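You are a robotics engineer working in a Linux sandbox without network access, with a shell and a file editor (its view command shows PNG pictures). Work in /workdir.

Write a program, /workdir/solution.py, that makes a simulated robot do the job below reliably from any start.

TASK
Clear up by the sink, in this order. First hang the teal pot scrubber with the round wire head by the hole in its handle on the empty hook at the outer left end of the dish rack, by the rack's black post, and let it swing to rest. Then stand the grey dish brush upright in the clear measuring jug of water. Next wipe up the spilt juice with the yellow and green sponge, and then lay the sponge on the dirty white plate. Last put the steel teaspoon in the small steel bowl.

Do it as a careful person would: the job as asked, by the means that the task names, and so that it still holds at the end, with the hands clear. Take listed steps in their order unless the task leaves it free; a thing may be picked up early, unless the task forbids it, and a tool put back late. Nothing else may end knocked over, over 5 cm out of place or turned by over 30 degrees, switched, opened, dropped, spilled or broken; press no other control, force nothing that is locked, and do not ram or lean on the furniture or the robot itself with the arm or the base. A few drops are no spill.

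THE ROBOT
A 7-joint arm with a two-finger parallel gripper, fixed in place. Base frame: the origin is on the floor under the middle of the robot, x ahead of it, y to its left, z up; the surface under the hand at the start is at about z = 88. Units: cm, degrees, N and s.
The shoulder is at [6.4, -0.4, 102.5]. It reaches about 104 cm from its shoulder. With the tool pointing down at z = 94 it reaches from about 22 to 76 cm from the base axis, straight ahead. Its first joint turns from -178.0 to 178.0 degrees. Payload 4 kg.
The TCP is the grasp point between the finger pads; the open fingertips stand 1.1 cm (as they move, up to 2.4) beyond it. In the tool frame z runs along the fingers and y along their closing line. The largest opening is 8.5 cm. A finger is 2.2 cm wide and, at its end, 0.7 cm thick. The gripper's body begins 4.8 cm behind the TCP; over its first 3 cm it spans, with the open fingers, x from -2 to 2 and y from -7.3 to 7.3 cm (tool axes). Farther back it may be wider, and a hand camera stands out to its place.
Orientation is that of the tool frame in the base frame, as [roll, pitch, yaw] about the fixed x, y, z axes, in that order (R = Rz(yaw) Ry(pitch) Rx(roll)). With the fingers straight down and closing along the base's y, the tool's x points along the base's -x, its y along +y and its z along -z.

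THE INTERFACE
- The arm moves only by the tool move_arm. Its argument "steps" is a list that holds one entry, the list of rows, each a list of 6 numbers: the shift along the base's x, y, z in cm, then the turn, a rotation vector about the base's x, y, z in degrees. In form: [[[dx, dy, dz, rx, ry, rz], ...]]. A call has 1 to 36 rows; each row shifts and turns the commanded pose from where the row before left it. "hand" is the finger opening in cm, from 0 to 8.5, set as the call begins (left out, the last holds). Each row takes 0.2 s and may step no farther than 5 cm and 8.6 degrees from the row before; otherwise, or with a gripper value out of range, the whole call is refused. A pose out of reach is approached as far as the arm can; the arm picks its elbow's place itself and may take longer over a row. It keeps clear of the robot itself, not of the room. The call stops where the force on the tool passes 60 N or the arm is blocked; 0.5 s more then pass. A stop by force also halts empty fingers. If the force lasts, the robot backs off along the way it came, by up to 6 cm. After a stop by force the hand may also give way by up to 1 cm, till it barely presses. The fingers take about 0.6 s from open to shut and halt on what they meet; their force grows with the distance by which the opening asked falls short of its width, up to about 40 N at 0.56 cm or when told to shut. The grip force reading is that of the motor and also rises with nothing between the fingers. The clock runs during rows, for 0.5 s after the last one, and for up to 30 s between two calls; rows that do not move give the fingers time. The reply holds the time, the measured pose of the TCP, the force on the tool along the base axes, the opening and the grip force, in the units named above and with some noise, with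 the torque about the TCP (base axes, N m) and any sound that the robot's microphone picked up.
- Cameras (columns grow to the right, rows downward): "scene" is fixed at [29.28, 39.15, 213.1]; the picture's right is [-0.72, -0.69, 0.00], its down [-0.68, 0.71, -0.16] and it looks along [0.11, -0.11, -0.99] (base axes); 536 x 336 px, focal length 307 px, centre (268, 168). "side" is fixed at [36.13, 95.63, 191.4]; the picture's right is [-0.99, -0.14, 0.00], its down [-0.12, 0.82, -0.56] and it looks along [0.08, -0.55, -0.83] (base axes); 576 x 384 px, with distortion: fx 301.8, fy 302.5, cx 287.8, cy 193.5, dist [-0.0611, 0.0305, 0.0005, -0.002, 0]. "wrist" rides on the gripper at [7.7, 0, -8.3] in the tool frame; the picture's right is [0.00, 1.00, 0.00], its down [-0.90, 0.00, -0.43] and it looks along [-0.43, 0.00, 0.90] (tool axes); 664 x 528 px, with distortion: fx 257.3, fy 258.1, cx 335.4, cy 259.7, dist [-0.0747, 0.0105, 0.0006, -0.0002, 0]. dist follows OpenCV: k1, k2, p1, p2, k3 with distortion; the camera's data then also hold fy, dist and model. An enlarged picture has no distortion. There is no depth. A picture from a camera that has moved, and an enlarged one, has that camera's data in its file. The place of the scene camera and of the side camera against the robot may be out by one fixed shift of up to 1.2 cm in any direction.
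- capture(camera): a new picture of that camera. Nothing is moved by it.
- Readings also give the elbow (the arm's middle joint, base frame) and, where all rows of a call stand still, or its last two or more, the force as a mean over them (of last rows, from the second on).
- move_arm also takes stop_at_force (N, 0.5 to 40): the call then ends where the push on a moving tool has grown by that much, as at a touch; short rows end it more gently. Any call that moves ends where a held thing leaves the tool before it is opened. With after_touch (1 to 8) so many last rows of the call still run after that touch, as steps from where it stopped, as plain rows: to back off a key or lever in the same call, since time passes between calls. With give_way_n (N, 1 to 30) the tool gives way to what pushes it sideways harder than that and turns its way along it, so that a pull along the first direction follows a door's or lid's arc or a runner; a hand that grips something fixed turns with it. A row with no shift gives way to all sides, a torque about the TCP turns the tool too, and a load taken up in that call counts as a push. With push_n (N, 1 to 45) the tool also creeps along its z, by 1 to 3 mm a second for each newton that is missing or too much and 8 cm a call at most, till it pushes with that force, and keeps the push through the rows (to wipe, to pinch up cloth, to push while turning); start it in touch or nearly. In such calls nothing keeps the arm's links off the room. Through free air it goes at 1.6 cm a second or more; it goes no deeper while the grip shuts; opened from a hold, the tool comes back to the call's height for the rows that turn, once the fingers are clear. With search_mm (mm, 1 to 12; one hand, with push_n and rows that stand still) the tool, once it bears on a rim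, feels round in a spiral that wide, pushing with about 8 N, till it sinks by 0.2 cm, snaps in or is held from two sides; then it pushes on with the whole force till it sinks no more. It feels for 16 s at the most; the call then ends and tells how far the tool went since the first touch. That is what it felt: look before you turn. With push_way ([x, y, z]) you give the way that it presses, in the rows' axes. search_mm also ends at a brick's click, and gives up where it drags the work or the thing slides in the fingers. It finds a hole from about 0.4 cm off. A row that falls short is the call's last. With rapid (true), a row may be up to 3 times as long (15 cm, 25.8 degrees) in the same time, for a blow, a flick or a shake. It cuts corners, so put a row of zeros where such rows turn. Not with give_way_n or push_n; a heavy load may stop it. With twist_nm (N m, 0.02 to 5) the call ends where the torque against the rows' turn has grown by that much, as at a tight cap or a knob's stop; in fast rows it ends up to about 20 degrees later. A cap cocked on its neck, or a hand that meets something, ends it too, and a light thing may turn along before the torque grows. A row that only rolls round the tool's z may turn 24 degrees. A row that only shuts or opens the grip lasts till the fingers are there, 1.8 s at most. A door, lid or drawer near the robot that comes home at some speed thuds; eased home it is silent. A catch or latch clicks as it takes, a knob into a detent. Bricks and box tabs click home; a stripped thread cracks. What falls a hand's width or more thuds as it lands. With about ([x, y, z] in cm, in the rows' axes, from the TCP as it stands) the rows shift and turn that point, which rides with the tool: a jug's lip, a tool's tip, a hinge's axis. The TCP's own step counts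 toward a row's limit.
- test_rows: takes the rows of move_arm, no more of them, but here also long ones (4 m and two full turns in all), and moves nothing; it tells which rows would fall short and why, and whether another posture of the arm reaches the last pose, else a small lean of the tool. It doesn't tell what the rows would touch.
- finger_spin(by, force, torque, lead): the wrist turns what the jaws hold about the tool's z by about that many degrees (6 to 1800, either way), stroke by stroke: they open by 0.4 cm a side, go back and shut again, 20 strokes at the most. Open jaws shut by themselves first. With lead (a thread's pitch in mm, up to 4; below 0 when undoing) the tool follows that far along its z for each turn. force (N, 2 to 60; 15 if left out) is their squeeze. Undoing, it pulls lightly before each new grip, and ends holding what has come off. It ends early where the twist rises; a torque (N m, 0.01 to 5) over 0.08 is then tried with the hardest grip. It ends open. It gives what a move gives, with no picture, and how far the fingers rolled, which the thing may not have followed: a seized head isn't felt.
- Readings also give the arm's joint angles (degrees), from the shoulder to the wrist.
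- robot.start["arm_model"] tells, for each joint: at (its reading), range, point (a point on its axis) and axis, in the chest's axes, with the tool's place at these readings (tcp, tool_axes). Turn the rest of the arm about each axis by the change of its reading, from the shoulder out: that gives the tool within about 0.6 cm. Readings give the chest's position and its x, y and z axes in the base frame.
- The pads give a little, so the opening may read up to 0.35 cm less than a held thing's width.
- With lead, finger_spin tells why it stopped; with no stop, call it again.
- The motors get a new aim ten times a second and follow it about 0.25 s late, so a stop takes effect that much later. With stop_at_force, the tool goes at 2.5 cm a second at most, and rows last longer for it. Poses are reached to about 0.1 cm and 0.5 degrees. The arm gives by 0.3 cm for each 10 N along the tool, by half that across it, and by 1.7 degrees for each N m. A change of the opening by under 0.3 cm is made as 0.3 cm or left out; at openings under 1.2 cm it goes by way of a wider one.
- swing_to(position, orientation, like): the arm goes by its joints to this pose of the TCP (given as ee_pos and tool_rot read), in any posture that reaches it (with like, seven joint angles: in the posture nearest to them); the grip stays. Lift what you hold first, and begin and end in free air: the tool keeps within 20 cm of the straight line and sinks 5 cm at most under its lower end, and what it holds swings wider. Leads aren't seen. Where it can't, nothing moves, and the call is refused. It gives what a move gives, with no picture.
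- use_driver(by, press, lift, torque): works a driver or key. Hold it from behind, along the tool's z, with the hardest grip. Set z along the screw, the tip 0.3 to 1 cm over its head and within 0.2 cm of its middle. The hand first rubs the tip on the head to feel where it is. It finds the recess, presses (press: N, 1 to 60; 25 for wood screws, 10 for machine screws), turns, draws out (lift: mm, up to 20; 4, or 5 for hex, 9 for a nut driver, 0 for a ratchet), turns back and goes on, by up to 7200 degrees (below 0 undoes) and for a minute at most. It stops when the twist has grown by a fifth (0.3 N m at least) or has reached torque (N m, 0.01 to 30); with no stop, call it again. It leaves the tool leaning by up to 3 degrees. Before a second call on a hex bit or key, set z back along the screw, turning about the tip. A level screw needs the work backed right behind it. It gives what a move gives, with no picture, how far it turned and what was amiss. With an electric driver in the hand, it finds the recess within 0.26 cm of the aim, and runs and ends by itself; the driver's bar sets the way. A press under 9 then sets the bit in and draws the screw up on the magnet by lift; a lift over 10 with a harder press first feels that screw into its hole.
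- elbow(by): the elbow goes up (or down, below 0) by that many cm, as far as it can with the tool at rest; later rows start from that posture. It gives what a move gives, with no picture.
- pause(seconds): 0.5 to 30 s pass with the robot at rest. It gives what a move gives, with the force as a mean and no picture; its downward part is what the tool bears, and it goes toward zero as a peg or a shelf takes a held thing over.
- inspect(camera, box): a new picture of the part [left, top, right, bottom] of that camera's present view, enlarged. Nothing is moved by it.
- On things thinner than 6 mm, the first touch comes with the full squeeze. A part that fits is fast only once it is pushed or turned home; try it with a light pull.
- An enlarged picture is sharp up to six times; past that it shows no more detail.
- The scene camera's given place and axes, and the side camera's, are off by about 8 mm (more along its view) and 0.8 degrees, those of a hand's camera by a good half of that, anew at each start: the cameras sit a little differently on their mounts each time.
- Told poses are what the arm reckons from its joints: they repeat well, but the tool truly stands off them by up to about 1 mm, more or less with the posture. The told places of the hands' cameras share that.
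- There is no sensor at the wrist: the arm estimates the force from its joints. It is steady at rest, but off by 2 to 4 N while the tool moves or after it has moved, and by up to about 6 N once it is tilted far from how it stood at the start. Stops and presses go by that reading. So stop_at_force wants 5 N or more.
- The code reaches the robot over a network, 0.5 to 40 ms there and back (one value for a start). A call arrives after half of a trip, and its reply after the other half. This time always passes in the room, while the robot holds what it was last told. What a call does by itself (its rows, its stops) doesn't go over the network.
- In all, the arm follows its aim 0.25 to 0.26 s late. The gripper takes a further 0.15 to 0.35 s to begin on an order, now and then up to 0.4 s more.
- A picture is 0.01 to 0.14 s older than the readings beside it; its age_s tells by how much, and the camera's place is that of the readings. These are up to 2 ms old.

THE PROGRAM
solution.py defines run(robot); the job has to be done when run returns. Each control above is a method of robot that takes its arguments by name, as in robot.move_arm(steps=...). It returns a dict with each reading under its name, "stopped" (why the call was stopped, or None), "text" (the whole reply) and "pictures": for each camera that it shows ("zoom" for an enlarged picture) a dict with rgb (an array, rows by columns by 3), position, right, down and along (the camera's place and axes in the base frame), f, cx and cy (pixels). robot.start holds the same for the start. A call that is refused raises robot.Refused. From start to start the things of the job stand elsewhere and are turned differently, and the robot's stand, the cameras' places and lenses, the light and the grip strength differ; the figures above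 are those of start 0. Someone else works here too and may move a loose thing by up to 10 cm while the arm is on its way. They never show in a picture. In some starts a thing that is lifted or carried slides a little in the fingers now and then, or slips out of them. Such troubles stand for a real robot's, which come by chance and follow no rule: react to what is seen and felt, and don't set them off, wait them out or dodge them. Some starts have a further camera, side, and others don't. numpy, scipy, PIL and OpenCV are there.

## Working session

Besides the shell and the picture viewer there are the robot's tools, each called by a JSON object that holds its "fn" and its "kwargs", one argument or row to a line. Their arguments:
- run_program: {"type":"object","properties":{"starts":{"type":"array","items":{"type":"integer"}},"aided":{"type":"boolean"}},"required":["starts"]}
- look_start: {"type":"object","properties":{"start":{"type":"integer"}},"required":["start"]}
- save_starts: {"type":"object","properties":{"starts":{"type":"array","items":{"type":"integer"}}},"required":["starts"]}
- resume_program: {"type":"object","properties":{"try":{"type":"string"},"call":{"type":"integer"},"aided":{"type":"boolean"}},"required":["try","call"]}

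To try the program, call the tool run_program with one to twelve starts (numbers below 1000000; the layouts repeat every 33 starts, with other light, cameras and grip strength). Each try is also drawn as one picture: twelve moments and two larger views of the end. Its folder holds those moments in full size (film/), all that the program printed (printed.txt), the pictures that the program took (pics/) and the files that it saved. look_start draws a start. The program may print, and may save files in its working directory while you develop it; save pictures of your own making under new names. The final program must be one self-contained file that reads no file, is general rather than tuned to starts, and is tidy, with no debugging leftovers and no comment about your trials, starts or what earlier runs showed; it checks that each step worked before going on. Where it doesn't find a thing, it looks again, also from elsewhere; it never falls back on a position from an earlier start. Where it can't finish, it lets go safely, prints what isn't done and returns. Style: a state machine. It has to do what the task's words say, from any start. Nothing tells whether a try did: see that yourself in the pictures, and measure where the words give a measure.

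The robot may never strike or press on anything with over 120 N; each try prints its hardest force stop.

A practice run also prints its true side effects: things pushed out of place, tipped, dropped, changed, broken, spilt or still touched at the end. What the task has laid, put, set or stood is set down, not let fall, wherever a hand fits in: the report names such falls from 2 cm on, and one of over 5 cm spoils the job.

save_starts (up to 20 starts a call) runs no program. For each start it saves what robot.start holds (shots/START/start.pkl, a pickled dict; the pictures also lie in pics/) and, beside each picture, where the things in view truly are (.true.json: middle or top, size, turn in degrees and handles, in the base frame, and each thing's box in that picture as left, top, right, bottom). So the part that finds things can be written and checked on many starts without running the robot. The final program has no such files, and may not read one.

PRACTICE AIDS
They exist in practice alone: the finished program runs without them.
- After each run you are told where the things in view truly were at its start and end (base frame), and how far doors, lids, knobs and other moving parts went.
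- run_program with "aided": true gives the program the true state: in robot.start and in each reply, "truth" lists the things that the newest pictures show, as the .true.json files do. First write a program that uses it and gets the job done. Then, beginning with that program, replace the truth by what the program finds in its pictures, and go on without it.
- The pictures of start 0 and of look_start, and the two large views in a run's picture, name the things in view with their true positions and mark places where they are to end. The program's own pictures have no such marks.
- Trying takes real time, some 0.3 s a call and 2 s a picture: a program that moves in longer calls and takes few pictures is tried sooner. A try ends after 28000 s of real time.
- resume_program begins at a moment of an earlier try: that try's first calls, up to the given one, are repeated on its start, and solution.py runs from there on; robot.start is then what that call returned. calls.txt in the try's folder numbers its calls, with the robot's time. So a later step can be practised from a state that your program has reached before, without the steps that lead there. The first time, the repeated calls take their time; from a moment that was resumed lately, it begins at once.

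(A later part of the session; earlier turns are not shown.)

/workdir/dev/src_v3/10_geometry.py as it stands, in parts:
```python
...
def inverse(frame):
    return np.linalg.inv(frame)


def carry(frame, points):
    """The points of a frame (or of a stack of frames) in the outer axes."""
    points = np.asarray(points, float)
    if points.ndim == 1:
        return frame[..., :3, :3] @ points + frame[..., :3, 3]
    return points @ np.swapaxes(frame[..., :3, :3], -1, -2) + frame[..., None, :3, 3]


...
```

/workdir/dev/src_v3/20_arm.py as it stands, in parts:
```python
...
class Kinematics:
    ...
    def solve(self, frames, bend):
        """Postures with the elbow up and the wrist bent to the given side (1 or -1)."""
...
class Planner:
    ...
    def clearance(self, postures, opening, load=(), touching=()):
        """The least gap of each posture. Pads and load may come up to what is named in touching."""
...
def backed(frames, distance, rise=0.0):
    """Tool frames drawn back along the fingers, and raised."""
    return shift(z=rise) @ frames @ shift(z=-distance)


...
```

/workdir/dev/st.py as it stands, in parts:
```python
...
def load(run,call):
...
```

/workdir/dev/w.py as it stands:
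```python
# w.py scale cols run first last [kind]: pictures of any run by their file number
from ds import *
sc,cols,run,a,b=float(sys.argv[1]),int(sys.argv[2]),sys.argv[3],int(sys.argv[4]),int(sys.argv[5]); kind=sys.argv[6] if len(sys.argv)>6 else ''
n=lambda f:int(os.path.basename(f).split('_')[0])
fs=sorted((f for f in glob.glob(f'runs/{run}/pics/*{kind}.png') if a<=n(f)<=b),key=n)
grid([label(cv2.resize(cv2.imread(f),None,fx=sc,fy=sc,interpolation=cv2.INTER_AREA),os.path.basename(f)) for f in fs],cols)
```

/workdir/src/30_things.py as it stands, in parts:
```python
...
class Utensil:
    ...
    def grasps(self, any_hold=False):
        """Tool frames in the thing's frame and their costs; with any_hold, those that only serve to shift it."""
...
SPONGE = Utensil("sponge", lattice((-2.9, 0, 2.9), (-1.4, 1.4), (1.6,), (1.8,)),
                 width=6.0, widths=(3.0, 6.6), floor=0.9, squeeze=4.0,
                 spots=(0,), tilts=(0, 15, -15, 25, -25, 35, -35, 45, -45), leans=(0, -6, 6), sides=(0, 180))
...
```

```bash
cd /workdir; cat src/35_pictures.py src/40_sight.py
```

```text
# ---------------------------------------------------------------- pictures

TONE = np.array([(1 / 3, 1, -0.5), (1 / 3, 0, 1), (1 / 3, -1, -0.5)], np.float32)


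class Colour(Enum):
    """The mean and the tolerance of brightness, warmth and greenness, as logarithms against the counter."""
    BARE = (-0.15, 0, 0), (0.7, 0.1, 0.06)
    TEAL = (-0.25, -0.55, 0.18), (0.9, 0.3, 0.14)
    GREY = (-0.35, -0.14, -0.02), (0.7, 0.085, 0.06)
    GREEN = (-0.87, -0.23, 0.36), (0.9, 0.25, 0.2)
    YELLOW = (-0.25, 0.64, 0.22), (0.9, 0.25, 0.12)
    WHITE = (0.15, -0.09, -0.01), (0.45, 0.08, 0.06)
    WATER = (-0.25, -0.08, 0.01), (0.6, 0.08, 0.06)
    STEEL = (-1.05, 0.02, 0), (0.75, 0.2, 0.08)
    BLACK = (-1.6, -0.05, 0), (0.7, 0.3, 0.15)
    JUICE = (-0.2, 0.4, 0.03), (0.7, 0.24, 0.08)
    DISTINCT = "whatever is lighter or darker than its surroundings"
    SPONGY = "yellow or green"
    GLINTING = "whatever has fine edges that run every way, as the reflections in a spoon's bowl"


def slopes(image):
    """The squares and the product of a picture's slopes along its rows and columns."""
    image = cv2.GaussianBlur(image, (0, 0), 0.8)
    du, dv = cv2.Sobel(image, -1, 1, 0), cv2.Sobel(image, -1, 0, 1)
    return (du * du).sum(axis=2), (dv * dv).sum(axis=2), (du * dv).sum(axis=2)


def edge_field(image):
    """The direction of the edge at each pixel, as the cosine and sine of its double; 0 where there is no edge."""
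    uu, vv, uv = slopes(image)
    strength = uu + vv
    grain = 6 * np.percentile(strength, 35) + 0.1
    sharp = np.dstack([vv - uu, -2 * uv]) / (cv2.dilate(strength, np.ones((3, 3))) + grain)[..., None]
    return (0.6 * sharp + 1.1 * cv2.GaussianBlur(sharp, (0, 0), 2.0)).astype(np.float32)


def doubled(directions):
    u, v = directions[..., 0], directions[..., 1]
    return np.stack([u * u - v * v, 2 * u * v], axis=-1) / (u * u + v * v + 1e-12)[..., None]


def line(corners, step=0.5):
    """An outline along a polyline: rows of a point, a direction and, for a rod, its radius (a fourth column)."""
    rows = along(corners, step)
    middles, directions = (rows[1:] + rows[:-1]) / 2, unit(np.diff(rows[:, :3], axis=0))
    if rows.shape[1] == 3:
        return np.column_stack([middles, directions, np.zeros(len(middles))])
    return np.vstack([np.column_stack([middles[:, :3], directions, side * middles[:, 3]]) for side in (1, -1)])


def ring(radius, z, x=0.0, count=48):
    points = circle(radius, z, count, x)
    return line([*points, points[0]], np.inf)


def mirrored(rows):
    """Points or an outline, together with their image across the plane y = 0."""
    return np.vstack([rows, rows * (1, -1, 1, 1, -1, 1, 1)[:rows.shape[1]]])


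@dataclass(frozen=True, eq=False)
class Look:
    """How a thing shows in a picture: outlines that all have to be there, and points of known colours."""
    outlines: list
    colours: list = ()
    flat: bool = True       # its outlines tell little when they are seen edge-on
    odds: float = 1.0
    crowded: float = 0.0    # the share of its score that it keeps where the counter round it is not bare
    tipped: bool = False

    @property
    def middle(self):
        return np.vstack(self.outlines)[:, :3].mean(axis=0)

    @property
    def reach(self):
        return np.linalg.norm(np.vstack(self.outlines)[:, :3] - self.middle, axis=1).max()

    @property
    def alone(self):
        """The look without the counter round it."""
        return replace(self, colours=[pair for pair in self.colours if pair[0] is not Colour.BARE])

    def moved(self, frame):
        outlines = [np.hstack([carry(frame, rows[:, :3]), rows[:, 3:6] @ frame[:3, :3].T, rows[:, 6:]])
                    for rows in self.outlines]
        return replace(self, outlines=outlines, colours=[(colour, carry(frame, at)) for colour, at in self.colours])

    def score(self, fits, shares):
        """One score, up to about 1, from how well each outline fits and each colour is met."""
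        edges = np.prod([np.clip(fit, 0, 1.2) + 0.05 for fit in fits], axis=0) ** (1 / len(fits))
        own, around = (np.prod([0.2 + 0.8 * share for (colour, _), share in zip(self.colours, shares)
                                if (colour is Colour.BARE) == bare], axis=0) for bare in (False, True))
        return self.odds * edges * own * np.maximum(around, self.crowded)


class Picture:
    """A picture of the hand's camera, with the camera's true frame and a mask of what the hand hides."""

    def __init__(self, data, mounting, scale=1.0):
        told = pose(data["position"], np.column_stack([data["right"], data["down"], data["along"]]))
        self.tool = told @ inverse(CAMERA)
        self.frame = self.tool @ mounting
        self.place = self.frame[:3, 3]
        self.focal = scale * np.array([data["f"], data.get("fy", data["f"])])
        self.centre = scale * (np.array([data["cx"], data["cy"]]) + 0.5) - 0.5
        self.distortion = data.get("dist", np.zeros(5))
        rgb = cv2.resize(np.asarray(data["rgb"], np.float32), None, fx=scale, fy=scale, interpolation=cv2.INTER_AREA)
        self.light = np.log(rgb + 16)
        self.clear = np.ones(rgb.shape[:2], np.float32)
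        self.glare = (rgb.max(axis=2) > 248).astype(np.float32)
        self.tone, self.worktop, self.layers = None, None, {}

    @cached_property
    def edges(self):
        return edge_field(self.light)

    def layer(self, colour):
        """How like this colour each pixel is, from 0 to 1."""
        if colour not in self.layers:
            self.layers[colour] = self.likeness(colour, self.focal[0] / (self.place[2] - COUNTER)).astype(np.float32)
        return self.layers[colour]

    def likeness(self, colour, pixels_per_cm):
        if colour is Colour.DISTINCT:
            level, reach = np.clip(180 + 60 * self.tone[..., 0], 0, 255), int(np.clip(3 * pixels_per_cm, 5, 100))
            contrast = (level - cv2.medianBlur(level.astype(np.uint8), 2 * reach + 1)) ** 2
            return contrast / (contrast + 80)
        if colour is Colour.SPONGY:
            return np.maximum(self.layer(Colour.YELLOW), self.layer(Colour.GREEN))
        if colour is Colour.GLINTING:
            uu, vv, uv = (cv2.GaussianBlur(part, (0, 0), 0.35 * pixels_per_cm) for part in slopes(self.light))
            across = uu + vv - np.hypot(uu - vv, 2 * uv)
            return across / (across + 0.27)
        mean, tolerance = np.array(colour.value, np.float32)
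        return 1 / (1 + np.sum(((self.tone - mean) / tolerance) ** 2, axis=2) ** 2)

    def project(self, points):
        local = (points - self.place) @ self.frame[:3, :3]
        x, y = np.clip(np.moveaxis(local[..., :2] / np.maximum(local[..., 2:], 1e-3), -1, 0), -2.5, 2.5)
        k1, k2, p1, p2, k3 = self.distortion
        r = x * x + y * y
        grown = 1 + r * (k1 + r * (k2 + r * k3)) + 2 * (p1 * y + p2 * x)
        return (np.stack([x * grown + p2 * r, y * grown + p1 * r], axis=-1) * self.focal + self.centre).astype("f")

    @staticmethod
    def sample(layer, pixels):
        return cv2.remap(layer, pixels, None, cv2.INTER_LINEAR)

    def like(self, colour, points, pixels):
        """How like this colour the points are. Where the counter glares or has ended, nothing is seen to lie on it."""
        values = self.sample(self.layer(colour), pixels)
        if colour is Colour.BARE and self.worktop:
            values = np.maximum(values, 0.9 * np.maximum(self.sample(self.glare, pixels), self.worktop.gap(points) > 0))
        return values

    def hide(self, points):
        """Masks what lies behind the hull of these points."""
        cv2.fillConvexPoly(self.clear, cv2.convexHull(self.project(points).astype(np.int32)), 0.0)

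    def mean(self, values, pixels):
        """For each row, the mean of the values that are in view; low where few are."""
        clear = self.sample(self.clear, pixels)
        return np.sum(0.92 * clear * values + 0.02, axis=1) / np.sum(0.92 * clear + 0.08, axis=1)

    def fit(self, frames, outline):
        """For each frame, how well edges run along an outline."""
        points, directions = carry(frames, outline[:, :3]), outline[:, 3:6] @ np.swapaxes(frames[:, :3, :3], 1, 2)
        if outline[:, 6].any():
            points = points + outline[:, 6:] * unit(np.cross(directions, points - self.place))
        pixels = self.project(points)
        wanted = doubled(self.project(points + 0.05 * directions) - pixels)
        return self.mean(np.sum(self.sample(self.edges, pixels) * wanted, axis=-1), pixels)

    def share(self, frames, colour, points):
        """For each frame, how well its points have this colour."""
        points = carry(frames, points)
        pixels = self.project(points)
        return self.mean(self.like(colour, points, pixels), pixels)

    def in_view(self, frames, look):
        """For each frame, how fully a look shows: 1 where most of it is in view and it is not seen edge-on."""
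        clear = self.sample(self.clear, self.project(carry(frames, np.vstack(look.outlines)[::3, :3]))).mean(axis=1)
        facing = np.sum(frames[:, :3, 2] * unit(carry(frames, look.middle) - self.place), axis=1) if look.flat else 1
        return np.minimum(clear / 0.7, 1) * np.minimum(facing ** 2 / 0.3, 1)

    def rate(self, frames, look):
        """How well a thing at each of these frames fits the picture."""
        score = look.score([self.fit(frames, outline) for outline in look.outlines],
                           [self.share(frames, colour, points) for colour, points in look.colours])
        return score * self.in_view(frames, look)


def rating(look, pictures, power=3):
    """A function that rates frames by all the pictures; with a high power, the best of them counts most."""
    return lambda frames: np.linalg.norm([picture.rate(frames, look) for picture in pictures], power, axis=0)


def best(fits):
    """Of pairs of a frame and its score, the one that scores most."""
    return max(fits, key=lambda fit: fit[1])


class Plan:
    """A square of the counter as the pictures show it, in cells along the base's axes."""

    def __init__(self, pictures, middle, half, cell=0.5):
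        self.pictures, self.cell = pictures, cell
        x, y = np.meshgrid(*(np.arange(-half, half, cell) + centre for centre in middle[:2]))
        self.points = np.dstack([x, y, np.full_like(x, COUNTER)])

    def merged(self, height, read, unseen):
        """The mean over the pictures of what read takes from each, on a level at this height."""
        total, weight = 0.01 * unseen, 0.01
        for picture in self.pictures:
            pixels = picture.project(self.points + height * Z)
            clear = cv2.erode(picture.sample(picture.clear, pixels), np.ones((3, 3)))
            total, weight = total + clear * read(picture, pixels), weight + clear
        return (total / weight).astype(np.float32)

    def layer(self, colour, height=0.0, unseen=0.4):
        return self.merged(height, lambda picture, pixels: picture.like(colour, self.points, pixels), unseen)

    def edges(self, height):
        return self.merged(height, lambda picture, pixels: np.moveaxis(
            edge_field(picture.sample(picture.light, pixels)), 2, 0), 0.0)

    def gather(self, layer, points, weights=itertools.repeat(1)):
        """For each cell, the weighted mean of a layer over these points about it."""
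        cells = np.rint(points[:, :2] / self.cell).astype(int)
        margin = np.abs(cells).max()
        windows = sliding_window_view(np.pad(layer, margin, mode="edge"), layer.shape)
        return sum(float(weight) * windows[y, x] for (x, y), weight in zip(cells + margin, weights)) / len(cells)

    def trace(self, edges, outline):
        """For each cell, how well the edges run along an outline about it."""
        points = outline[:, :3] + outline[:, 6:] * np.cross(Z, outline[:, 3:6])
        return sum(self.gather(part, points, wanted) for part, wanted in zip(edges, doubled(outline[:, 3:5]).T))

    def likely(self, look, yaws, count, allowed=None):
        """The frames on the counter, or on its allowed cells, at which a look fits best, roughly and well apart."""
        edges = [self.edges(np.median(outline[:, 2])) for outline in look.outlines]
        layers = [self.layer(colour, points[:, 2].mean()) for colour, points in look.colours]
        scores, frames = [], []
        for turned in (look.moved(turn(Z, yaw)) for yaw in yaws):
            scores.append(look.score([0.1 + self.trace(*pair) for pair in zip(edges, turned.outlines)],
                                     [self.gather(layer, pair[1]) for layer, pair in zip(layers, turned.colours)]))
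            if allowed is not None:
                scores[-1] *= np.maximum(2 * self.gather(allowed, np.vstack(turned.outlines)[::5]) - 1, 0)
        scores = np.array(scores)
        for _ in range(count):
            index, row, column = np.unravel_index(np.argmax(scores), scores.shape)
            frames.append(pose(self.points[row, column]) @ turn(Z, yaws[index]))
            alike = np.abs(wrap(np.array(yaws) - yaws[index])) < 25
            scores[alike, max(row - 6, 0):row + 7, max(column - 6, 0):column + 7] = -1
        return frames

    def read(self, layer, points):
        """The values of a layer, with or without levels upward from the counter, at the cells of these points."""
        cells = (points - self.points[0, 0])[..., ::-1][..., -layer.ndim:] / self.cell
        return ndimage.map_coordinates(layer, np.moveaxis(cells, -1, 0), order=1, mode="nearest")


# ---------------------------------------------------------------- seeing

def hand_hulls(opening):
    """Sets of points in the tool frame whose hulls cover the hand as its camera sees it."""
    half, tip = opening / 2, fingertip(opening)
    pad = lattice((-1.25, 1.25), (half - 0.15, half + 1.1), (tip + 0.15, tip - 4))
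    link = np.vstack([lattice((-1.6, 1.6), (half, half + 2), (tip - 3.3, tip - 4.8)),
                      lattice((-2, 2), (half + 3,), (tip - 5.3,)), lattice((-2.1, 2.1), (1, 6), (-8,))])
    palm = np.vstack([lattice((-2, 2), (-4, 4), (-5.2,)), lattice((3.8,), (-3.5, 3.5), (-8,))])
    return [palm] + [part * (1, side, 1) for part in (pad, link) for side in (1, -1)]


def load_hulls(balls):
    """Sets of points whose hulls cover a row of balls."""
    corners = balls[:, None, :3] + (0.75 * balls[:, None, 3:] + 0.2) * lattice(*[(-1, 1)] * 3)
    return np.concatenate([corners[:-1], corners[1:]], axis=1)


class Clutter:
    """Whatever else stands on the counter beside the rack: it may fill any column that no picture looks through."""
    TALLEST = 21

    def __init__(self, pictures, middle, rack):
        self.plan = Plan(pictures, middle, 70, 1.0)
        levels = self.plan.points + np.arange(self.TALLEST + 12)[:, None, None, None] * Z
        self.empty = np.zeros(levels.shape[:3], bool)
        for picture in pictures:
            counter = self.open_counter(picture)
            self.empty |= np.array([picture.sample(counter, picture.project(level)) > 0.5 for level in levels])
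< truncated 28 characters >s(carry(inverse(rack), self.plan.points), -1, 0)
        self.top = worktop(rack).gap(self.plan.points) <= 0
        self.open = 1.0 * (ndimage.binary_erosion(self.empty[0]) & ndimage.binary_erosion(self.top, iterations=2))
        self.empty[0] |= (x < -36) | (y < 2.5)
        self.empty[self.TALLEST:] = True
        self.distance = None

    @staticmethod
    def open_counter(picture):
        """The pixels of the wide, smooth stretches that have the counter's colour."""
        smooth = (cv2.blur(picture.layer(Colour.BARE), (3, 3)) > 0.25) & (np.linalg.norm(picture.edges, axis=2) < 0.55)
        labels = ndimage.label(ndimage.binary_erosion(smooth & (picture.clear > 0.5), iterations=2))[0]
        wide = np.bincount(labels.ravel()) > 2500
        return ndimage.binary_dilation(wide[labels] & (labels > 0), iterations=4).astype(np.float32)

    def forget(self, obstacle):
        """Takes a thing that is known otherwise out of the clutter."""
        self.empty[0] |= obstacle.gap(self.plan.points + Z) < 1.5
        self.distance = None

    def gap(self, points):
        if self.distance is None:
            self.empty[0] = ~ndimage.binary_opening(~self.empty[0], np.ones((3, 3)))
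            free = np.logical_or.accumulate(self.empty)
            self.distance = ndimage.distance_transform_edt(free) - np.maximum(ndimage.distance_transform_edt(~free), 1)
        return self.plan.read(self.distance, points) + np.maximum(points[..., 2] - COUNTER - len(self.distance), 0)

    def bare(self, points):
        """Which rows of points lie wholly on dry, open counter."""
        return np.all(self.plan.read(self.open, points) > 0.9, axis=1)

    def risk(self, obstacles):
        """A function that tells how bad a fall from each point would be: least from low over the open counter."""
        free = self.top & (Several(obstacles).gap(self.plan.points + 2.5 * Z) > 0)
        room = ndimage.distance_transform_edt(free) - ndimage.distance_transform_edt(~free)
        room = ndimage.gaussian_filter(room, 1.5)

        def badness(points):
            inside, height = self.plan.read(room, points), np.maximum(points[..., 2] - COUNTER, 0)
            return 0.5 + 0.5 * np.tanh((2 + height / 6 - inside) / 5) + np.maximum(-inside, 0) / 25 + height / 80
        return badness


class Sight:
    """Takes pictures with the hand's camera and finds the things in them."""

    def __init__(self, robot, arm):
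        self.robot, self.arm = robot, arm
        scene, self.lens = robot.start["pictures"]["scene"], Picture(robot.start["pictures"]["wrist"], CAMERA)
        place, direction = np.array(scene["position"]), np.array(scene["along"])
        self.middle = place + direction * (COUNTER - place[2]) / direction[2]
        self.mounting, self.counter, self.worktop = self.calibrate(self.lens), None, None

    @staticmethod
    def calibrate(picture):
        """The camera's true frame on the tool, from where the wide-open finger pads show."""
        offsets = np.pad(lattice(*[np.linspace(-1.2, 1.2, 25)] * 3) * (1, 1, 1.5), ((0, 0), (0, 3)))
        frames, score = picture.frame @ moves(offsets) @ inverse(CAMERA), rating(PADS, [picture])
        return inverse(refine(score, frames[np.argmax(score(frames))], (0.06, 0.06, 0.06, 0, 0, 0))[0]) @ picture.frame

    def develop(self, data, scale=1.0, past_load=True):
        """A picture with the hand masked, and its colours told against that of the counter."""
        picture, hulls = Picture(data, self.mounting, scale), hand_hulls(self.arm.opening)
        if past_load and self.arm.held:
            hulls += list(load_hulls(self.arm.load))
        for hull in hulls:
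            picture.hide(carry(picture.tool, hull))
        if self.counter is None:
            pixels = picture.project(Plan([], self.middle, 18).points)
            light, clear = picture.sample(picture.light, pixels), picture.sample(picture.clear, pixels)
            self.counter = np.median(light[clear > 0.9], axis=0)
        picture.tone, picture.worktop = (picture.light - self.counter) @ TONE, self.worktop
        return picture

    def picture(self, past_load=True):
        return self.develop(self.robot.capture(camera="wrist")["pictures"]["wrist"], past_load=past_load)

    def enlarged(self, point, half):
        """An enlarged picture that shows so many cm to either side of a point."""
        local, size = carry(inverse(self.arm.tool @ self.mounting), point), np.array(self.lens.clear.shape[::-1])
        reach = size * np.clip(self.lens.focal[1] * half / max(local[2], 1) / size[1], 1 / 12, 1 / 2)
        centre = np.clip(self.lens.project(carry(self.lens.frame, local)), reach, size - reach)
        corners = np.r_[centre - reach, centre + reach].astype(int).tolist()
        return self.develop(self.robot.inspect(camera="wrist", box=corners)["pictures"]["zoom"], 0.5)

    # ------------------------------------------------------------ things on the counter

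    def fitted(self, thing, pictures, frame):
        """The frame on the counter near this one at which a thing best fits the pictures, and its score."""
        frame = shift(*frame[:2, 3], COUNTER) @ turn(Z, heading(frame[:3, 0]))
        fits, middle, head = [], LOOKS[thing][0].middle, LOOKS[thing][0].outlines[-1][:, :3].mean(axis=0)
        turns = moves(np.pad(np.arange(0, 360, 3.0)[:, None], ((0, 0), (5, 0))))
        turned = np.vstack([frame @ pose(pivot) @ turns @ pose(-pivot) for pivot in (middle, head)])
        borne = 1.0
        if isinstance(thing, Utensil):
            borne = np.mean(1 / (1 + self.worktop.gap(carry(turned, thing.balls[:, :3] * (1, 1, 0))) ** 2), axis=1)
        for look in LOOKS[thing]:
            score = rating(look.alone, pictures)
            found = refine(score, turned[np.argmax(score(turned) * borne)], (0.5, 0.5, 0, 0, 0, 2.5), middle)[0]
            fits.append((found @ ON_EDGE if look.tipped else found, rating(look, pictures)(found[None])[0]))
        return best(fits)

    def exposed(self, thing, plan, pictures):
        """The cells of a plan on which a thing can lie, and which no other thing hides in all the pictures."""
        others = {name: obstacle for name, obstacle in self.arm.planner.obstacles.items() if name != thing.name}
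        known = Several([obstacle for name, obstacle in others.items() if name not in ("clutter", PLATE.name)])
        rays = np.array([(picture.place - plan.points) / (picture.place[2] - COUNTER) for picture in pictures])
        seen = known.gap(plan.points + 2.5 * rays) > 1
        for height in (7, 11, 15):
            seen &= Several(others.values()).gap(plan.points + height * rays) > 0
        return seen.any(axis=0) & (self.worktop.gap(plan.points) < 1) & (others["wall"].gap(plan.points) > 11)

    def candidates(self, thing, pictures, near=None):
        """The three frames on the counter at which a thing most likely is, with their scores."""
        plan = Plan(pictures, self.middle, 60) if near is None else Plan(pictures, near[:2, 3], 24)

        def merit(fit):
            return fit[1] if near is None else fit[1] / (1 + (apart(fit[0], near)[0] / 25) ** 2)

        allowed = self.exposed(thing, plan, pictures) if isinstance(thing, Utensil) else None
        rough = [refine(rating(look, pictures), frame, (0.6, 0.6, 0, 0, 0, 4), look.middle, 80, 5)
                 for look in unlike(thing) for frame in plan.likely(look, YAWS.get(thing, range(0, 360, 6)), 6, allowed)]
        fits = [self.fitted(thing, pictures, frame) for frame, _ in sorted(rough, key=merit)[-3:]]
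        return sorted(fits, key=merit, reverse=True)

    def locate(self, thing, pictures):
        """The frame of a thing that may be anywhere on the counter; None unless the pictures show it plainly."""
        frame, score = self.candidates(thing, pictures)[0]
        return frame if score > PLAIN[thing] else None

    def search(self, thing, near=None):
        """The frame of a thing as it is seen from here, with a closer look at doubtful places; None if it is not."""
        look = LOOKS[thing][0]
        for frame, score in self.candidates(thing, [self.picture()], near):
            if ENOUGH[thing] / 3 < score < PLAIN[thing]:
                frame, score = self.fitted(thing, [self.enlarged(carry(frame, look.middle), look.reach + 3)], frame)
            if score > ENOUGH[thing]:
                flipped = thing is SPONGE and near is not None and frame[:3, 0] @ near[:3, 0] < 0
                return frame @ turn(Z, 180) if flipped else frame
        return None

    def gone(self, thing, frame):
        """Whether a new picture shows that a thing is not at this frame, or that it is farther along its own axis."""
        picture, looks = self.picture(), [look.alone for look in LOOKS[thing] if not look.tipped]
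        slid, fits = frame @ moves(lattice(np.arange(-10, 10.1, 0.4), (-0.6, 0, 0.6), *[(0,)] * 3, (-5, 0, 5))), []
        for look in looks:
            score = rating(look, [picture])
            for guess, odds in ((frame, 1), (slid[np.argmax(score(slid))], 0.8)):
                found, fit = refine(score, guess, (0.4, 0.4, 0, 0, 0, 2), look.middle)
                fits.append((found, odds * fit))
        (found, score), seen = best(fits), picture.in_view(frame[None], looks[0])[0]
        REPORT.append((thing.name, seen, score, apart(found, frame)))
        return seen > 0.6 and (score < STILL_THERE[thing] * seen or apart(found, frame)[0] > 1.5)

    def rack(self, pictures):
        """The frame of the dish rack, from its black foot and post and the sink by it; None if they are not seen."""
        frame, score = best(
            refine(rating(SINK_BY_RACK, pictures, 1), frame, (1, 1, 0, 0, 0, 2), SINK_BY_RACK.middle)
            for frame in Plan(pictures, self.middle, 80, 1.0).likely(SINK_BY_RACK, range(0, 360, 4), 5))
        return refine(rating(RACK, pictures, 1), frame, (0.5, 0.3, 0, 0, 0, 0))[0] if score > 0.65 else None

    @staticmethod
    def stains(plan):
        """The masks of the patches in a plan that have the juice's colour."""
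        labels, count = ndimage.label(ndimage.binary_opening(plan.layer(Colour.JUICE, unseen=0) > 0.35))
        return [labels == label + 1 for label in range(count)]

    def spill(self, pictures):
        """The points of the largest patch of juice with bare counter all round it; None if there is none."""
        plan = Plan(pictures, self.middle, 60)
        bare, patches = plan.layer(Colour.BARE) * (self.worktop.gap(plan.points) <= 0), []
        for stain in self.stains(plan):
            border = ndimage.binary_dilation(stain, iterations=5) & ~ndimage.binary_dilation(stain, iterations=2)
            if 8 < stain.sum() * plan.cell ** 2 < 200 and np.median(bare[border]) > 0.5:
                patches.append(plan.points[stain])
        return max(patches, key=len, default=None)

    def traces(self, spill):
        """The points of a spill and its surroundings that are not seen to be clean; None if there are none."""
        picture = self.picture()
        plan = Plan([picture], spill.mean(axis=0), 11, 0.25)
        hidden = spill[picture.sample(picture.clear, picture.project(spill[None]))[0] < 0.5]
        patches = [plan.points[stain] for stain in self.stains(plan) if stain.sum() * plan.cell ** 2 > 0.7]
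        return np.vstack([*patches, hidden]) if patches or len(hidden) > len(spill) / 5 else None

    # ------------------------------------------------------------ things off the counter

    @staticmethod
    def hook(pictures, guess):
        """The frame of the empty hook's tip; None if it is not seen near the guess."""
        frame = refine(rating(HOOK, pictures, 1), guess, (1.3, 0.8, 0.5, 0, 0, 0), count=4000, rounds=6)[0]
        frame, score = refine(rating(HOOK, pictures, 1), frame, (0.1, 0.05, 0.05, 0, 0, 0))
        return frame if score > 0.56 * len(pictures) else None

    def hold(self, utensil, in_hand):
        """A held thing's frame on the tool, as it has slid or even swung round between the pads."""
        picture, pads = self.picture(past_load=False), Z * (fingertip(self.arm.opening) - 1)
        looks, (colour, margins) = [look.alone for look in LOOKS[utensil]], MARGINS[utensil]

        def fit(rate, guesses):
            def score(frames):
                off_the_pads = Balls(utensil.balls).gap(carry(inverse(frames) @ picture.tool, pads))
                return rate(frames) / (1 + 2 * np.maximum(off_the_pads - 0.1, 0) ** 2)

            guess = guesses[np.argmax(score(picture.tool @ guesses))]
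            return refine(score, picture.tool @ guess, PLAY[utensil], carry(inverse(guess), pads), 500, 14)

        def bounded(frames):
            """For each frame, how well the thing's colour ends where the thing does; low if it is seen end-on."""
            length = np.ptp(picture.project(carry(frames, utensil.balls[:, :3]))[..., 1], axis=1) / picture.focal[1]
            return np.minimum(length / 0.5, 1) * np.prod(
                [1 - 0.8 * picture.share(frames, colour, points) for points in margins], axis=0)

        def any_way(look):
            return lambda frames: picture.rate(frames, replace(look, flat=False)) * bounded(frames)

        frame, score = best(fit(rating(look, [picture]), in_hand[None]) for look in looks)
        REPORT.append((utensil.name, score))
        if score < IN_HAND[utensil]:
            slides = carry(inverse(in_hand), pads)[0] - np.arange(*utensil.balls[[0, -2], 0], 0.5)
            swung = np.array([pose(pads) @ turn(Y, angle) @ pose(-pads) @ in_hand for angle in range(-105, 106, 3)])
            guesses = np.vstack([swung @ shift(slide) for slide in slides])
            other, more = best(fit(any_way(look), guesses) for look in looks)
            REPORT.append(('wide', more))
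            frame = other if more > 1.5 * score * bounded(frame[None])[0] else frame
        return inverse(picture.tool) @ frame

    def hanging(self, hook):
        """The frame of the scrubber on the hook; None if it is not seen there."""
        frame, score = refine(rating(SCRUBBER_LOOK, [self.picture()]), on_hook(hook, 1.3, -1.25, 0),
                              (0.2, 0.2, 0.3, 15, 6, 6), HOLE[:3, 3], 400)
        REPORT.append(('hanging', score))
        return frame if score > ENOUGH[SCRUBBER] else None

    def resting(self, utensil, vessel, place):
        """The frame of a thing in or on the vessel at this place; None if it is not seen there."""
        picture = self.picture()
        place = self.fitted(vessel, [picture], place)[0]
        looks, frames = [look.alone for look in unlike(utensil) if not look.tipped], place @ resting_frames(utensil)
        frame, score = best(refine(rating(look, [picture]), frames[index], (0.4, 0.4, 0.3, 10, 3, 3), look.middle)
                            for look in looks for index in np.argsort(-picture.rate(frames, look))[:5])
        REPORT.append(('resting', score))
        return frame if score > AT_REST[utensil] else None
REPORT = []
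```

```bash
cd /workdir; ls runs/052_start158 | head -40; cat dev/st.py; cat dev/trace_run.py; sed -n 1,60p runs/052_start158/printed.txt
```

```text
calls.txt
film
film.png
log2.json
pics
printed.txt
solution.py
state_11.pkl
state_14.pkl
state_19.pkl
state_24.pkl
state_27.pkl
state_30.pkl
state_33.pkl
state_36.pkl
state_39.pkl
state_42.pkl
state_45.pkl
state_48.pkl
state_51.pkl
state_54.pkl
state_57.pkl
trail.json
# load a pickled job offline
from ds import *
import gzip
class Dummy:
    class Refused(Exception): pass
def load(run,call):
    TH={t.name:t for t in LOOKS}
    class U(pickle.Unpickler):
        def persistent_load(s,i): return Dummy if i=='robot' else None if i=='none' else STEPS[int(i[4:])] if i[:4]=='step' else globals()[i[4:]] if i[:4]=='type' else TH[i]
    job,name,known=U(gzip.open(f'runs/{run}/state_{call}.pkl')).load()
    for o in (job,job.sight):
        for k in [k for k in vars(o) if hasattr(type(o),k)]: delattr(o,k)
    set_posture(job,job.home)
    return job,name,known
def set_posture(job,q,opening=8.5):
    T=job.arm.kinematics.forward(q[None])[0][0]
    job.arm.reading={'ee_pos':T[:3,3],'tool_rot':Rotation.from_matrix(T[:3,:3]).as_euler('xyz',degrees=True),'joint angles':np.degrees(q),'grip_width':opening}

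RESUME = globals().get('RESUME')
def run(robot):
    import time, json, sys
    log, known, now = [], {t['name']: t for t in robot.start.get('truth', [])}, {}
    trail = []
    NAMES = {'plate': 'lunch plate'}
    class Spy:
        Refused = robot.Refused; start = robot.start; calls = 0
        def __getattr__(s, name):
            def call(**k):
                Spy.calls += 1
                try: r = getattr(robot, name)(**k)
                except robot.Refused as e: trail.append(dict(call=Spy.calls, name=name, refused=str(e), like=k.get('like'))); raise
                if 'joint angles' in r: trail.append(dict(call=Spy.calls, name=name, q=list(map(float, r['joint angles'])), like=k.get('like'), f=list(map(float, r['ft_force'])), stopped=r.get('stopped'), opening=float(r['grip_width']), held=job.arm.held and job.arm.held.name))
                if name in ('capture', 'inspect'):
                    now.clear(); now.update({t['name']: t for t in r.get('truth', [])}); known.update(now)
                    f = sys._getframe(2); st = []
                    while f: st.append(f.f_code.co_name); f = f.f_back
                    a = job.arm
                    log.append(dict(kind='zoom' if name == 'inspect' else 'wrist', stack=st[:5], step=job.step.words if job.left else '', truth=dict(now), known=dict(known), tool=a.tool.tolist(), opening=a.opening, held=a.held and a.held.name, in_hand=a.in_hand.tolist(), clock=r['clock'] if 'clock' in r else a.reading['clock'], places={k.name: None if v is None else v.tolist() for k, v in job.places.items()}, hook=None if job.hook is None else job.hook.tolist()))
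                elif r.get('stopped') and 'as much as was asked' not in r['stopped']: say('STOPPED@%d(%s; %s %s q %s f %s)' % (Spy.calls, r['stopped'][:60], np.round(r['ee_pos']), np.round(r['tool_rot']), np.round(r['joint angles']), np.round(r['ft_force'])))
                return r
            return call
    line = []
    def say(t): line.append(t)
    import pickle, io, os
    spy = Spy(); THINGS = {t.name: t for t in LOOKS}
    class P(pickle.Pickler):
        def persistent_id(s, o):
            if o is spy: return 'robot'
            if isinstance(o, type) and globals().get(o.__name__) is o: return 'type' + o.__name__
            if isinstance(o, (Utensil, Vessel)): return o.name
            if isinstance(o, Step): return 'step%d' % STEPS.index(o)
            if isinstance(o, Picture) and o is not job.sight.lens or getattr(o, '__name__', '') in ('g', 'held', 'badness', 'dropping', 'exp') or o is job.arm.reading or job.clutter and o is job.clutter.distance and o is not None: return 'none'
    class U(pickle.Unpickler):
        def persistent_load(s, i): return spy if i == 'robot' else None if i == 'none' else STEPS[int(i[4:])] if i[:4] == 'step' else globals()[i[4:]] if i[:4] == 'type' else THINGS[i]
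    first = State.SURVEY
    if RESUME:
        job, name, known0 = U(__import__('gzip').open('/workdir/runs/%s/state_%d.pkl' % RESUME)).load(); first = State[name.upper()]; job.arm.reading = robot.start; Spy.calls = RESUME[1]; known.update(known0)
        for o in (job, job.sight, job.arm):
            for k in [k for k in vars(o) if hasattr(type(o), k)]: delattr(o, k)
        job.survey = lambda: first
        if job.arm.held: job.planner.risk = job.clutter.risk(tuple(job.planner.obstacles.values()))
    else:
        if 'START' in globals(): Spy.start = pickle.load(open(START, 'rb'))
        job = Job(spy); job.arm.reading = robot.start
    job.sight.lens.light = job.sight.lens.edges = None
    def keep(name):
        if name in ('topple', 'pick', 'hang', 'stand', 'wipe', 'lay', 'put', 'shift', 'recover', 'check') and not RESUME:
            with __import__('gzip').open('state_%d.pkl' % Spy.calls, 'wb', 1) as f: P(f).dump((job, name, known))
    if 'EXPERIMENT' in globals(): EXPERIMENT(job, known, say)
    def flush():
        if line: print(' '.join(line)); line.clear()
    for st in State:
        name = st.name.lower()
        if hasattr(job, name):
            def wrap_(f, name=name):
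                def g():
                    say('%s@%d' % (name.upper(), Spy.calls)); keep(name)
                    try: return f()
                    except Exception: flush(); raise
                return g
            setattr(job, name, wrap_(getattr(job, name)))
    class Report(list):
        def append(s, x):
            if len(x) == 4:
                if x[2] < 0.3 or x[3][0] > 0.7 or x[1] < 0.5: say('g(%.1f %.2f %.1f)' % (x[1], x[2], x[3][0]))
            elif x[0] in ('resting', 'wide') or x[1] < (0.55 if x[0][:3] == 'pot' else 0.35): say('%s%.2f' % (x[0][:4], x[1]))
    globals()['REPORT'] = Report()
    def error(thing, frame):
        t = known.get(NAMES.get(thing.name, thing.name))
        if t is None: return ''
        c = carry(frame, {SCRUBBER: (10.65, 0, 0), JUG: (1.4, 0, 0)}.get(thing, (0, 0, 0)))
        e = np.linalg.norm(c[:2] - t['centre'][:2]); a = wrap(heading(frame[:3, 0]) - t['yaw'] - 90 * (thing is SCRUBBER)) if thing in (SCRUBBER, BRUSH, SPOON, JUG) else 0
        return '%s!%.1f,%.0f' % (thing.name.split()[-1], e, a) if e > 1.0 or abs(a) > 6 else ''
    for name in ('search', 'locate'):
        def wrap2(f):
            def g(thing, *a):
                frame = f(thing, *a); t = thing.name.split()[-1] + '?' if frame is None else error(thing, frame)
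                if t: say(t)
                return frame
            return g
        setattr(job.sight, name, wrap2(getattr(job.sight, name)))
    hold = job.sight.hold
    def held(u, h):
        n = hold(u, h); d, a = apart(inverse(h), inverse(n))
        if d > 0.8 or a > 6: say('slid(%.1f,%.0f)' % (d, a))
        return n
    job.sight.hold = held
    t = time.process_time()
    try: job.run()
    finally:
        b = known.get('dish brush')
        if b: say('tilt %s' % b.get('tilt'))
        say('clock %.0f cpu %.0f' % (job.arm.reading['clock'], time.process_time() - t)); flush(); json.dump(log, open('log2.json', 'w')); json.dump(trail, open('trail.json', 'w'))
SURVEY@0 scrubber? brush? sponge!1.3,0 FIND_HOOK@11 CHECK@11 rest0.52 PICK@14 TOPPLE@14 PICK@19
pick: the sponge cannot be gripped where it lies
RECOVER@19 PICK@24
pick: the sponge cannot be gripped where it lies
RECOVER@24 PICK@27
pick: the sponge cannot be gripped where it lies
RECOVER@27 PICK@30
pick: the sponge cannot be gripped where it lies
RECOVER@30 PICK@33
pick: the sponge cannot be gripped where it lies
RECOVER@33 PICK@36
pick: the sponge cannot be gripped where it lies
RECOVER@36 PICK@39
pick: the sponge cannot be gripped where it lies
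RECOVER@39 PICK@42
pick: the sponge cannot be gripped where it lies
RECOVER@42 PICK@45
pick: the sponge cannot be gripped where it lies
RECOVER@45 PICK@48
pick: the sponge cannot be gripped where it lies
RECOVER@48 PICK@51
pick: the sponge cannot be gripped where it lies
RECOVER@51 PICK@54
pick: the sponge cannot be gripped where it lies
RECOVER@54 PICK@57
pick: the sponge cannot be gripped where it lies
not done: wipe up the juice
not done: lay the sponge on the plate
not done: put the teaspoon in the bowl
GIVE_UP@57 PARK@57 tilt 58 clock 655 cpu 23
```

```bash
cd /workdir/dev; export OMP_NUM_THREADS=1 OPENBLAS_NUM_THREADS=1; cat ds.py | head -40; cat > t59.py <<'E'
from st import *
job,name,known=load('052_start158',24)
place=job.places[SPONGE]; print(np.round(place,2)); print({k:(np.round(v['centre'],1),v.get('size')) for k,v in known.items()})
job.planner.obstacles.pop('sponge',None)
for any_hold in (False,True):
    g,c=SPONGE.grasps(any_hold); print(len(g))
    ways=np.stack([backed(place@g,10),place@g,backed(place@g,0,6)],axis=1)
    q,able=job.arm.kinematics.solve(ways[:,1],1); q2,able2=job.arm.kinematics.solve(ways[:,1],-1)
    print('reach',able.sum(),able2.sum())
    obs=dict(job.planner.obstacles)
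    for n,o in obs.items():
        job.planner.obstacles={n:o}
        cl=job.planner.clearance(q,8,touching=('counter','plate'))
        if cl[able].min()<1: print(n,np.round(np.sort(cl[able])[::-1][:8],1))
    job.planner.obstacles=obs
print(carry(inverse(job.rack),place[:3,3]))
E
python t59.py; python w.py 1 2 052_start158 1 1 2>&1 | tail -2; ls ../runs/052_start158/pics | head -40
```

```text
from vis import *
def entries(run):
    L=json.load(open(glob.glob(f'runs/{run}/log*.json')[0]))
    fs=sorted(f for f in glob.glob(f'runs/{run}/pics/*.png') if not os.path.basename(f).startswith('000'))
    fs.sort(key=lambda f:int(os.path.basename(f).split('_')[0]))
    fs=fs[len(fs)-len(L):]
    for l,f in zip(L,fs): l['file']=f; l['run']=run; l['call']=int(os.path.basename(f).split('_')[0])
    return L
RUNS=sorted(os.path.basename(os.path.dirname(f)) for f in glob.glob('runs/*/log.json'))
PADS_=PADS.outlines[0]
_M={}
def mounting(run):
    if os.path.exists('dev/mount.pkl') and not _M: _M.update(pickle.load(open('dev/mount.pkl','rb')))
    s=int(run.split('start')[1]) if isinstance(run,str) else run
    if s not in _M:
        p=Picture(data(f'runs/{run}/pics/000_wrist') if isinstance(run,str) else shot(s),CAMERA)
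        sc=lambda rows: p.fit(p.frame@shifts(rows)@inverse(CAMERA),PADS_)
        L=lattice(np.arange(-1.2,1.21,.1),np.arange(-1.2,1.21,.1),np.arange(-1.8,1.81,.15))
        _M[s]=inverse(p.tool)@p.frame@inverse(inverse(p.frame)@refine(lambda F:p.fit(F,PADS_),p.frame@shift(*L[np.argmax(sc(L))])@inverse(CAMERA),(.06,.06,.06,0,0,0))[0]@CAMERA); pickle.dump(_M,open('dev/mount.pkl','wb'))
    return _M[s]
NAMES={'pot scrubber':'pot scrubber','dish brush':'dish brush','sponge':'sponge','teaspoon':'teaspoon','measuring jug':'measuring jug','plate':'lunch plate','steel bowl':'steel bowl'}
def true_frame(T,name):
    fr=lambda t,d=0,yaw=0: shift(*t['centre'][:2],COUNTER)@turn(Z,t['yaw']+yaw)@shift(d)
    if name=='rack':
        if 'can opener hook' in T:
            h=T['can opener hook']; return shift(*h['top'][:2],COUNTER)@turn(Z,h['yaw']+90)@shift(-16,-0.8)
        return fr(T['steel bowl'],0,90)@shift(-11.5,12.2) if 'steel bowl' in T else None
    t=T.get(NAMES[name])
    if t is None: return None
    if name=='sponge':
        cs=np.array(t['corners'])[:,:2]; L=max([cs[1]-cs[0],cs[2]-cs[1]],key=np.linalg.norm); return shift(*t['centre'][:2],COUNTER)@turn(Z,heading(L))
    if name=='pot scrubber': return fr(t,-10.65,90)
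    return fr(t,-1.4 if name=='measuring jug' else 0)
def rectify(p,F,xs,ys,z,res,gamma=0.8,step=1,vertical=False):
    x=np.arange(*xs,res); y=np.arange(ys[1],ys[0],-res); XX,YY=np.meshgrid(x,y)
    zz=np.interp(XX,*z) if isinstance(z,tuple) else XX*0+z
    P=np.dstack([XX,zz,YY]) if vertical else np.dstack([XX,YY,zz])
    im=p.sample(canvas(p,1,gamma),p.project(carry(F,P)))
    for a in range(int(xs[0]),int(xs[1])+1):
        u=int((a-xs[0])/res)
[[ -0.82   0.58   0.    55.41]
 [ -0.58  -0.82   0.   -64.58]
 [  0.     0.     1.    88.  ]
 [  0.     0.     0.     1.  ]]
    H=max(i.shape[0] for i in ims); W=max(i.shape[1] for i in ims)
ValueError: max() iterable argument is empty
461_wrist.json
461_wrist.png
464_wrist.json
464_wrist.png
467_wrist.json
467_wrist.png
470_wrist.json
470_wrist.png
481_wrist.json
481_wrist.png
484_wrist.json
484_wrist.png
488_wrist.json
488_wrist.png
491_wrist.json
491_wrist.png
494_wrist.json
494_wrist.png
497_wrist.json
497_wrist.png
500_wrist.json
500_wrist.png
503_wrist.json
503_wrist.png
506_wrist.json
506_wrist.png
509_wrist.json
509_wrist.png
513_wrist.json
513_wrist.png
516_wrist.json
516_wrist.pngTraceback (most recent call last):
  File "/workdir/dev/t59.py", line 3, in <module>
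    place=job.places[SPONGE]; print(np.round(place,2)); print({k:(np.round(v['centre'],1),v.get('size')) for k,v in known.items()})
                                                                           ~^^^^^^^^^^
KeyError: 'centre'
```

```bash
cd /workdir/dev; export OMP_NUM_THREADS=1 OPENBLAS_NUM_THREADS=1; sed -i "s/print({k:(np.round.*$//; s/print(np.round(place,2)); /print(np.round(place,2))/" t59.py; python t59.py; python w.py 1 2 052_start158 481 491 2>&1 | tail -2
```

```text
[[ -0.82   0.58   0.    55.41]
 [ -0.58  -0.82   0.   -64.58]
 [  0.     0.     1.    88.  ]
 [  0.     0.     0.     1.  ]]
54
reach 0 0Traceback (most recent call last):
  File "/workdir/dev/t59.py", line 14, in <module>
    if cl[able].min()<1: print(n,np.round(np.sort(cl[able])[::-1][:8],1))
       ~~~~~~~~~~~~^^
    return umr_minimum(a, axis, None, out, keepdims, initial, where)
ValueError: zero-size array to reduction operation minimum which has no identity
```

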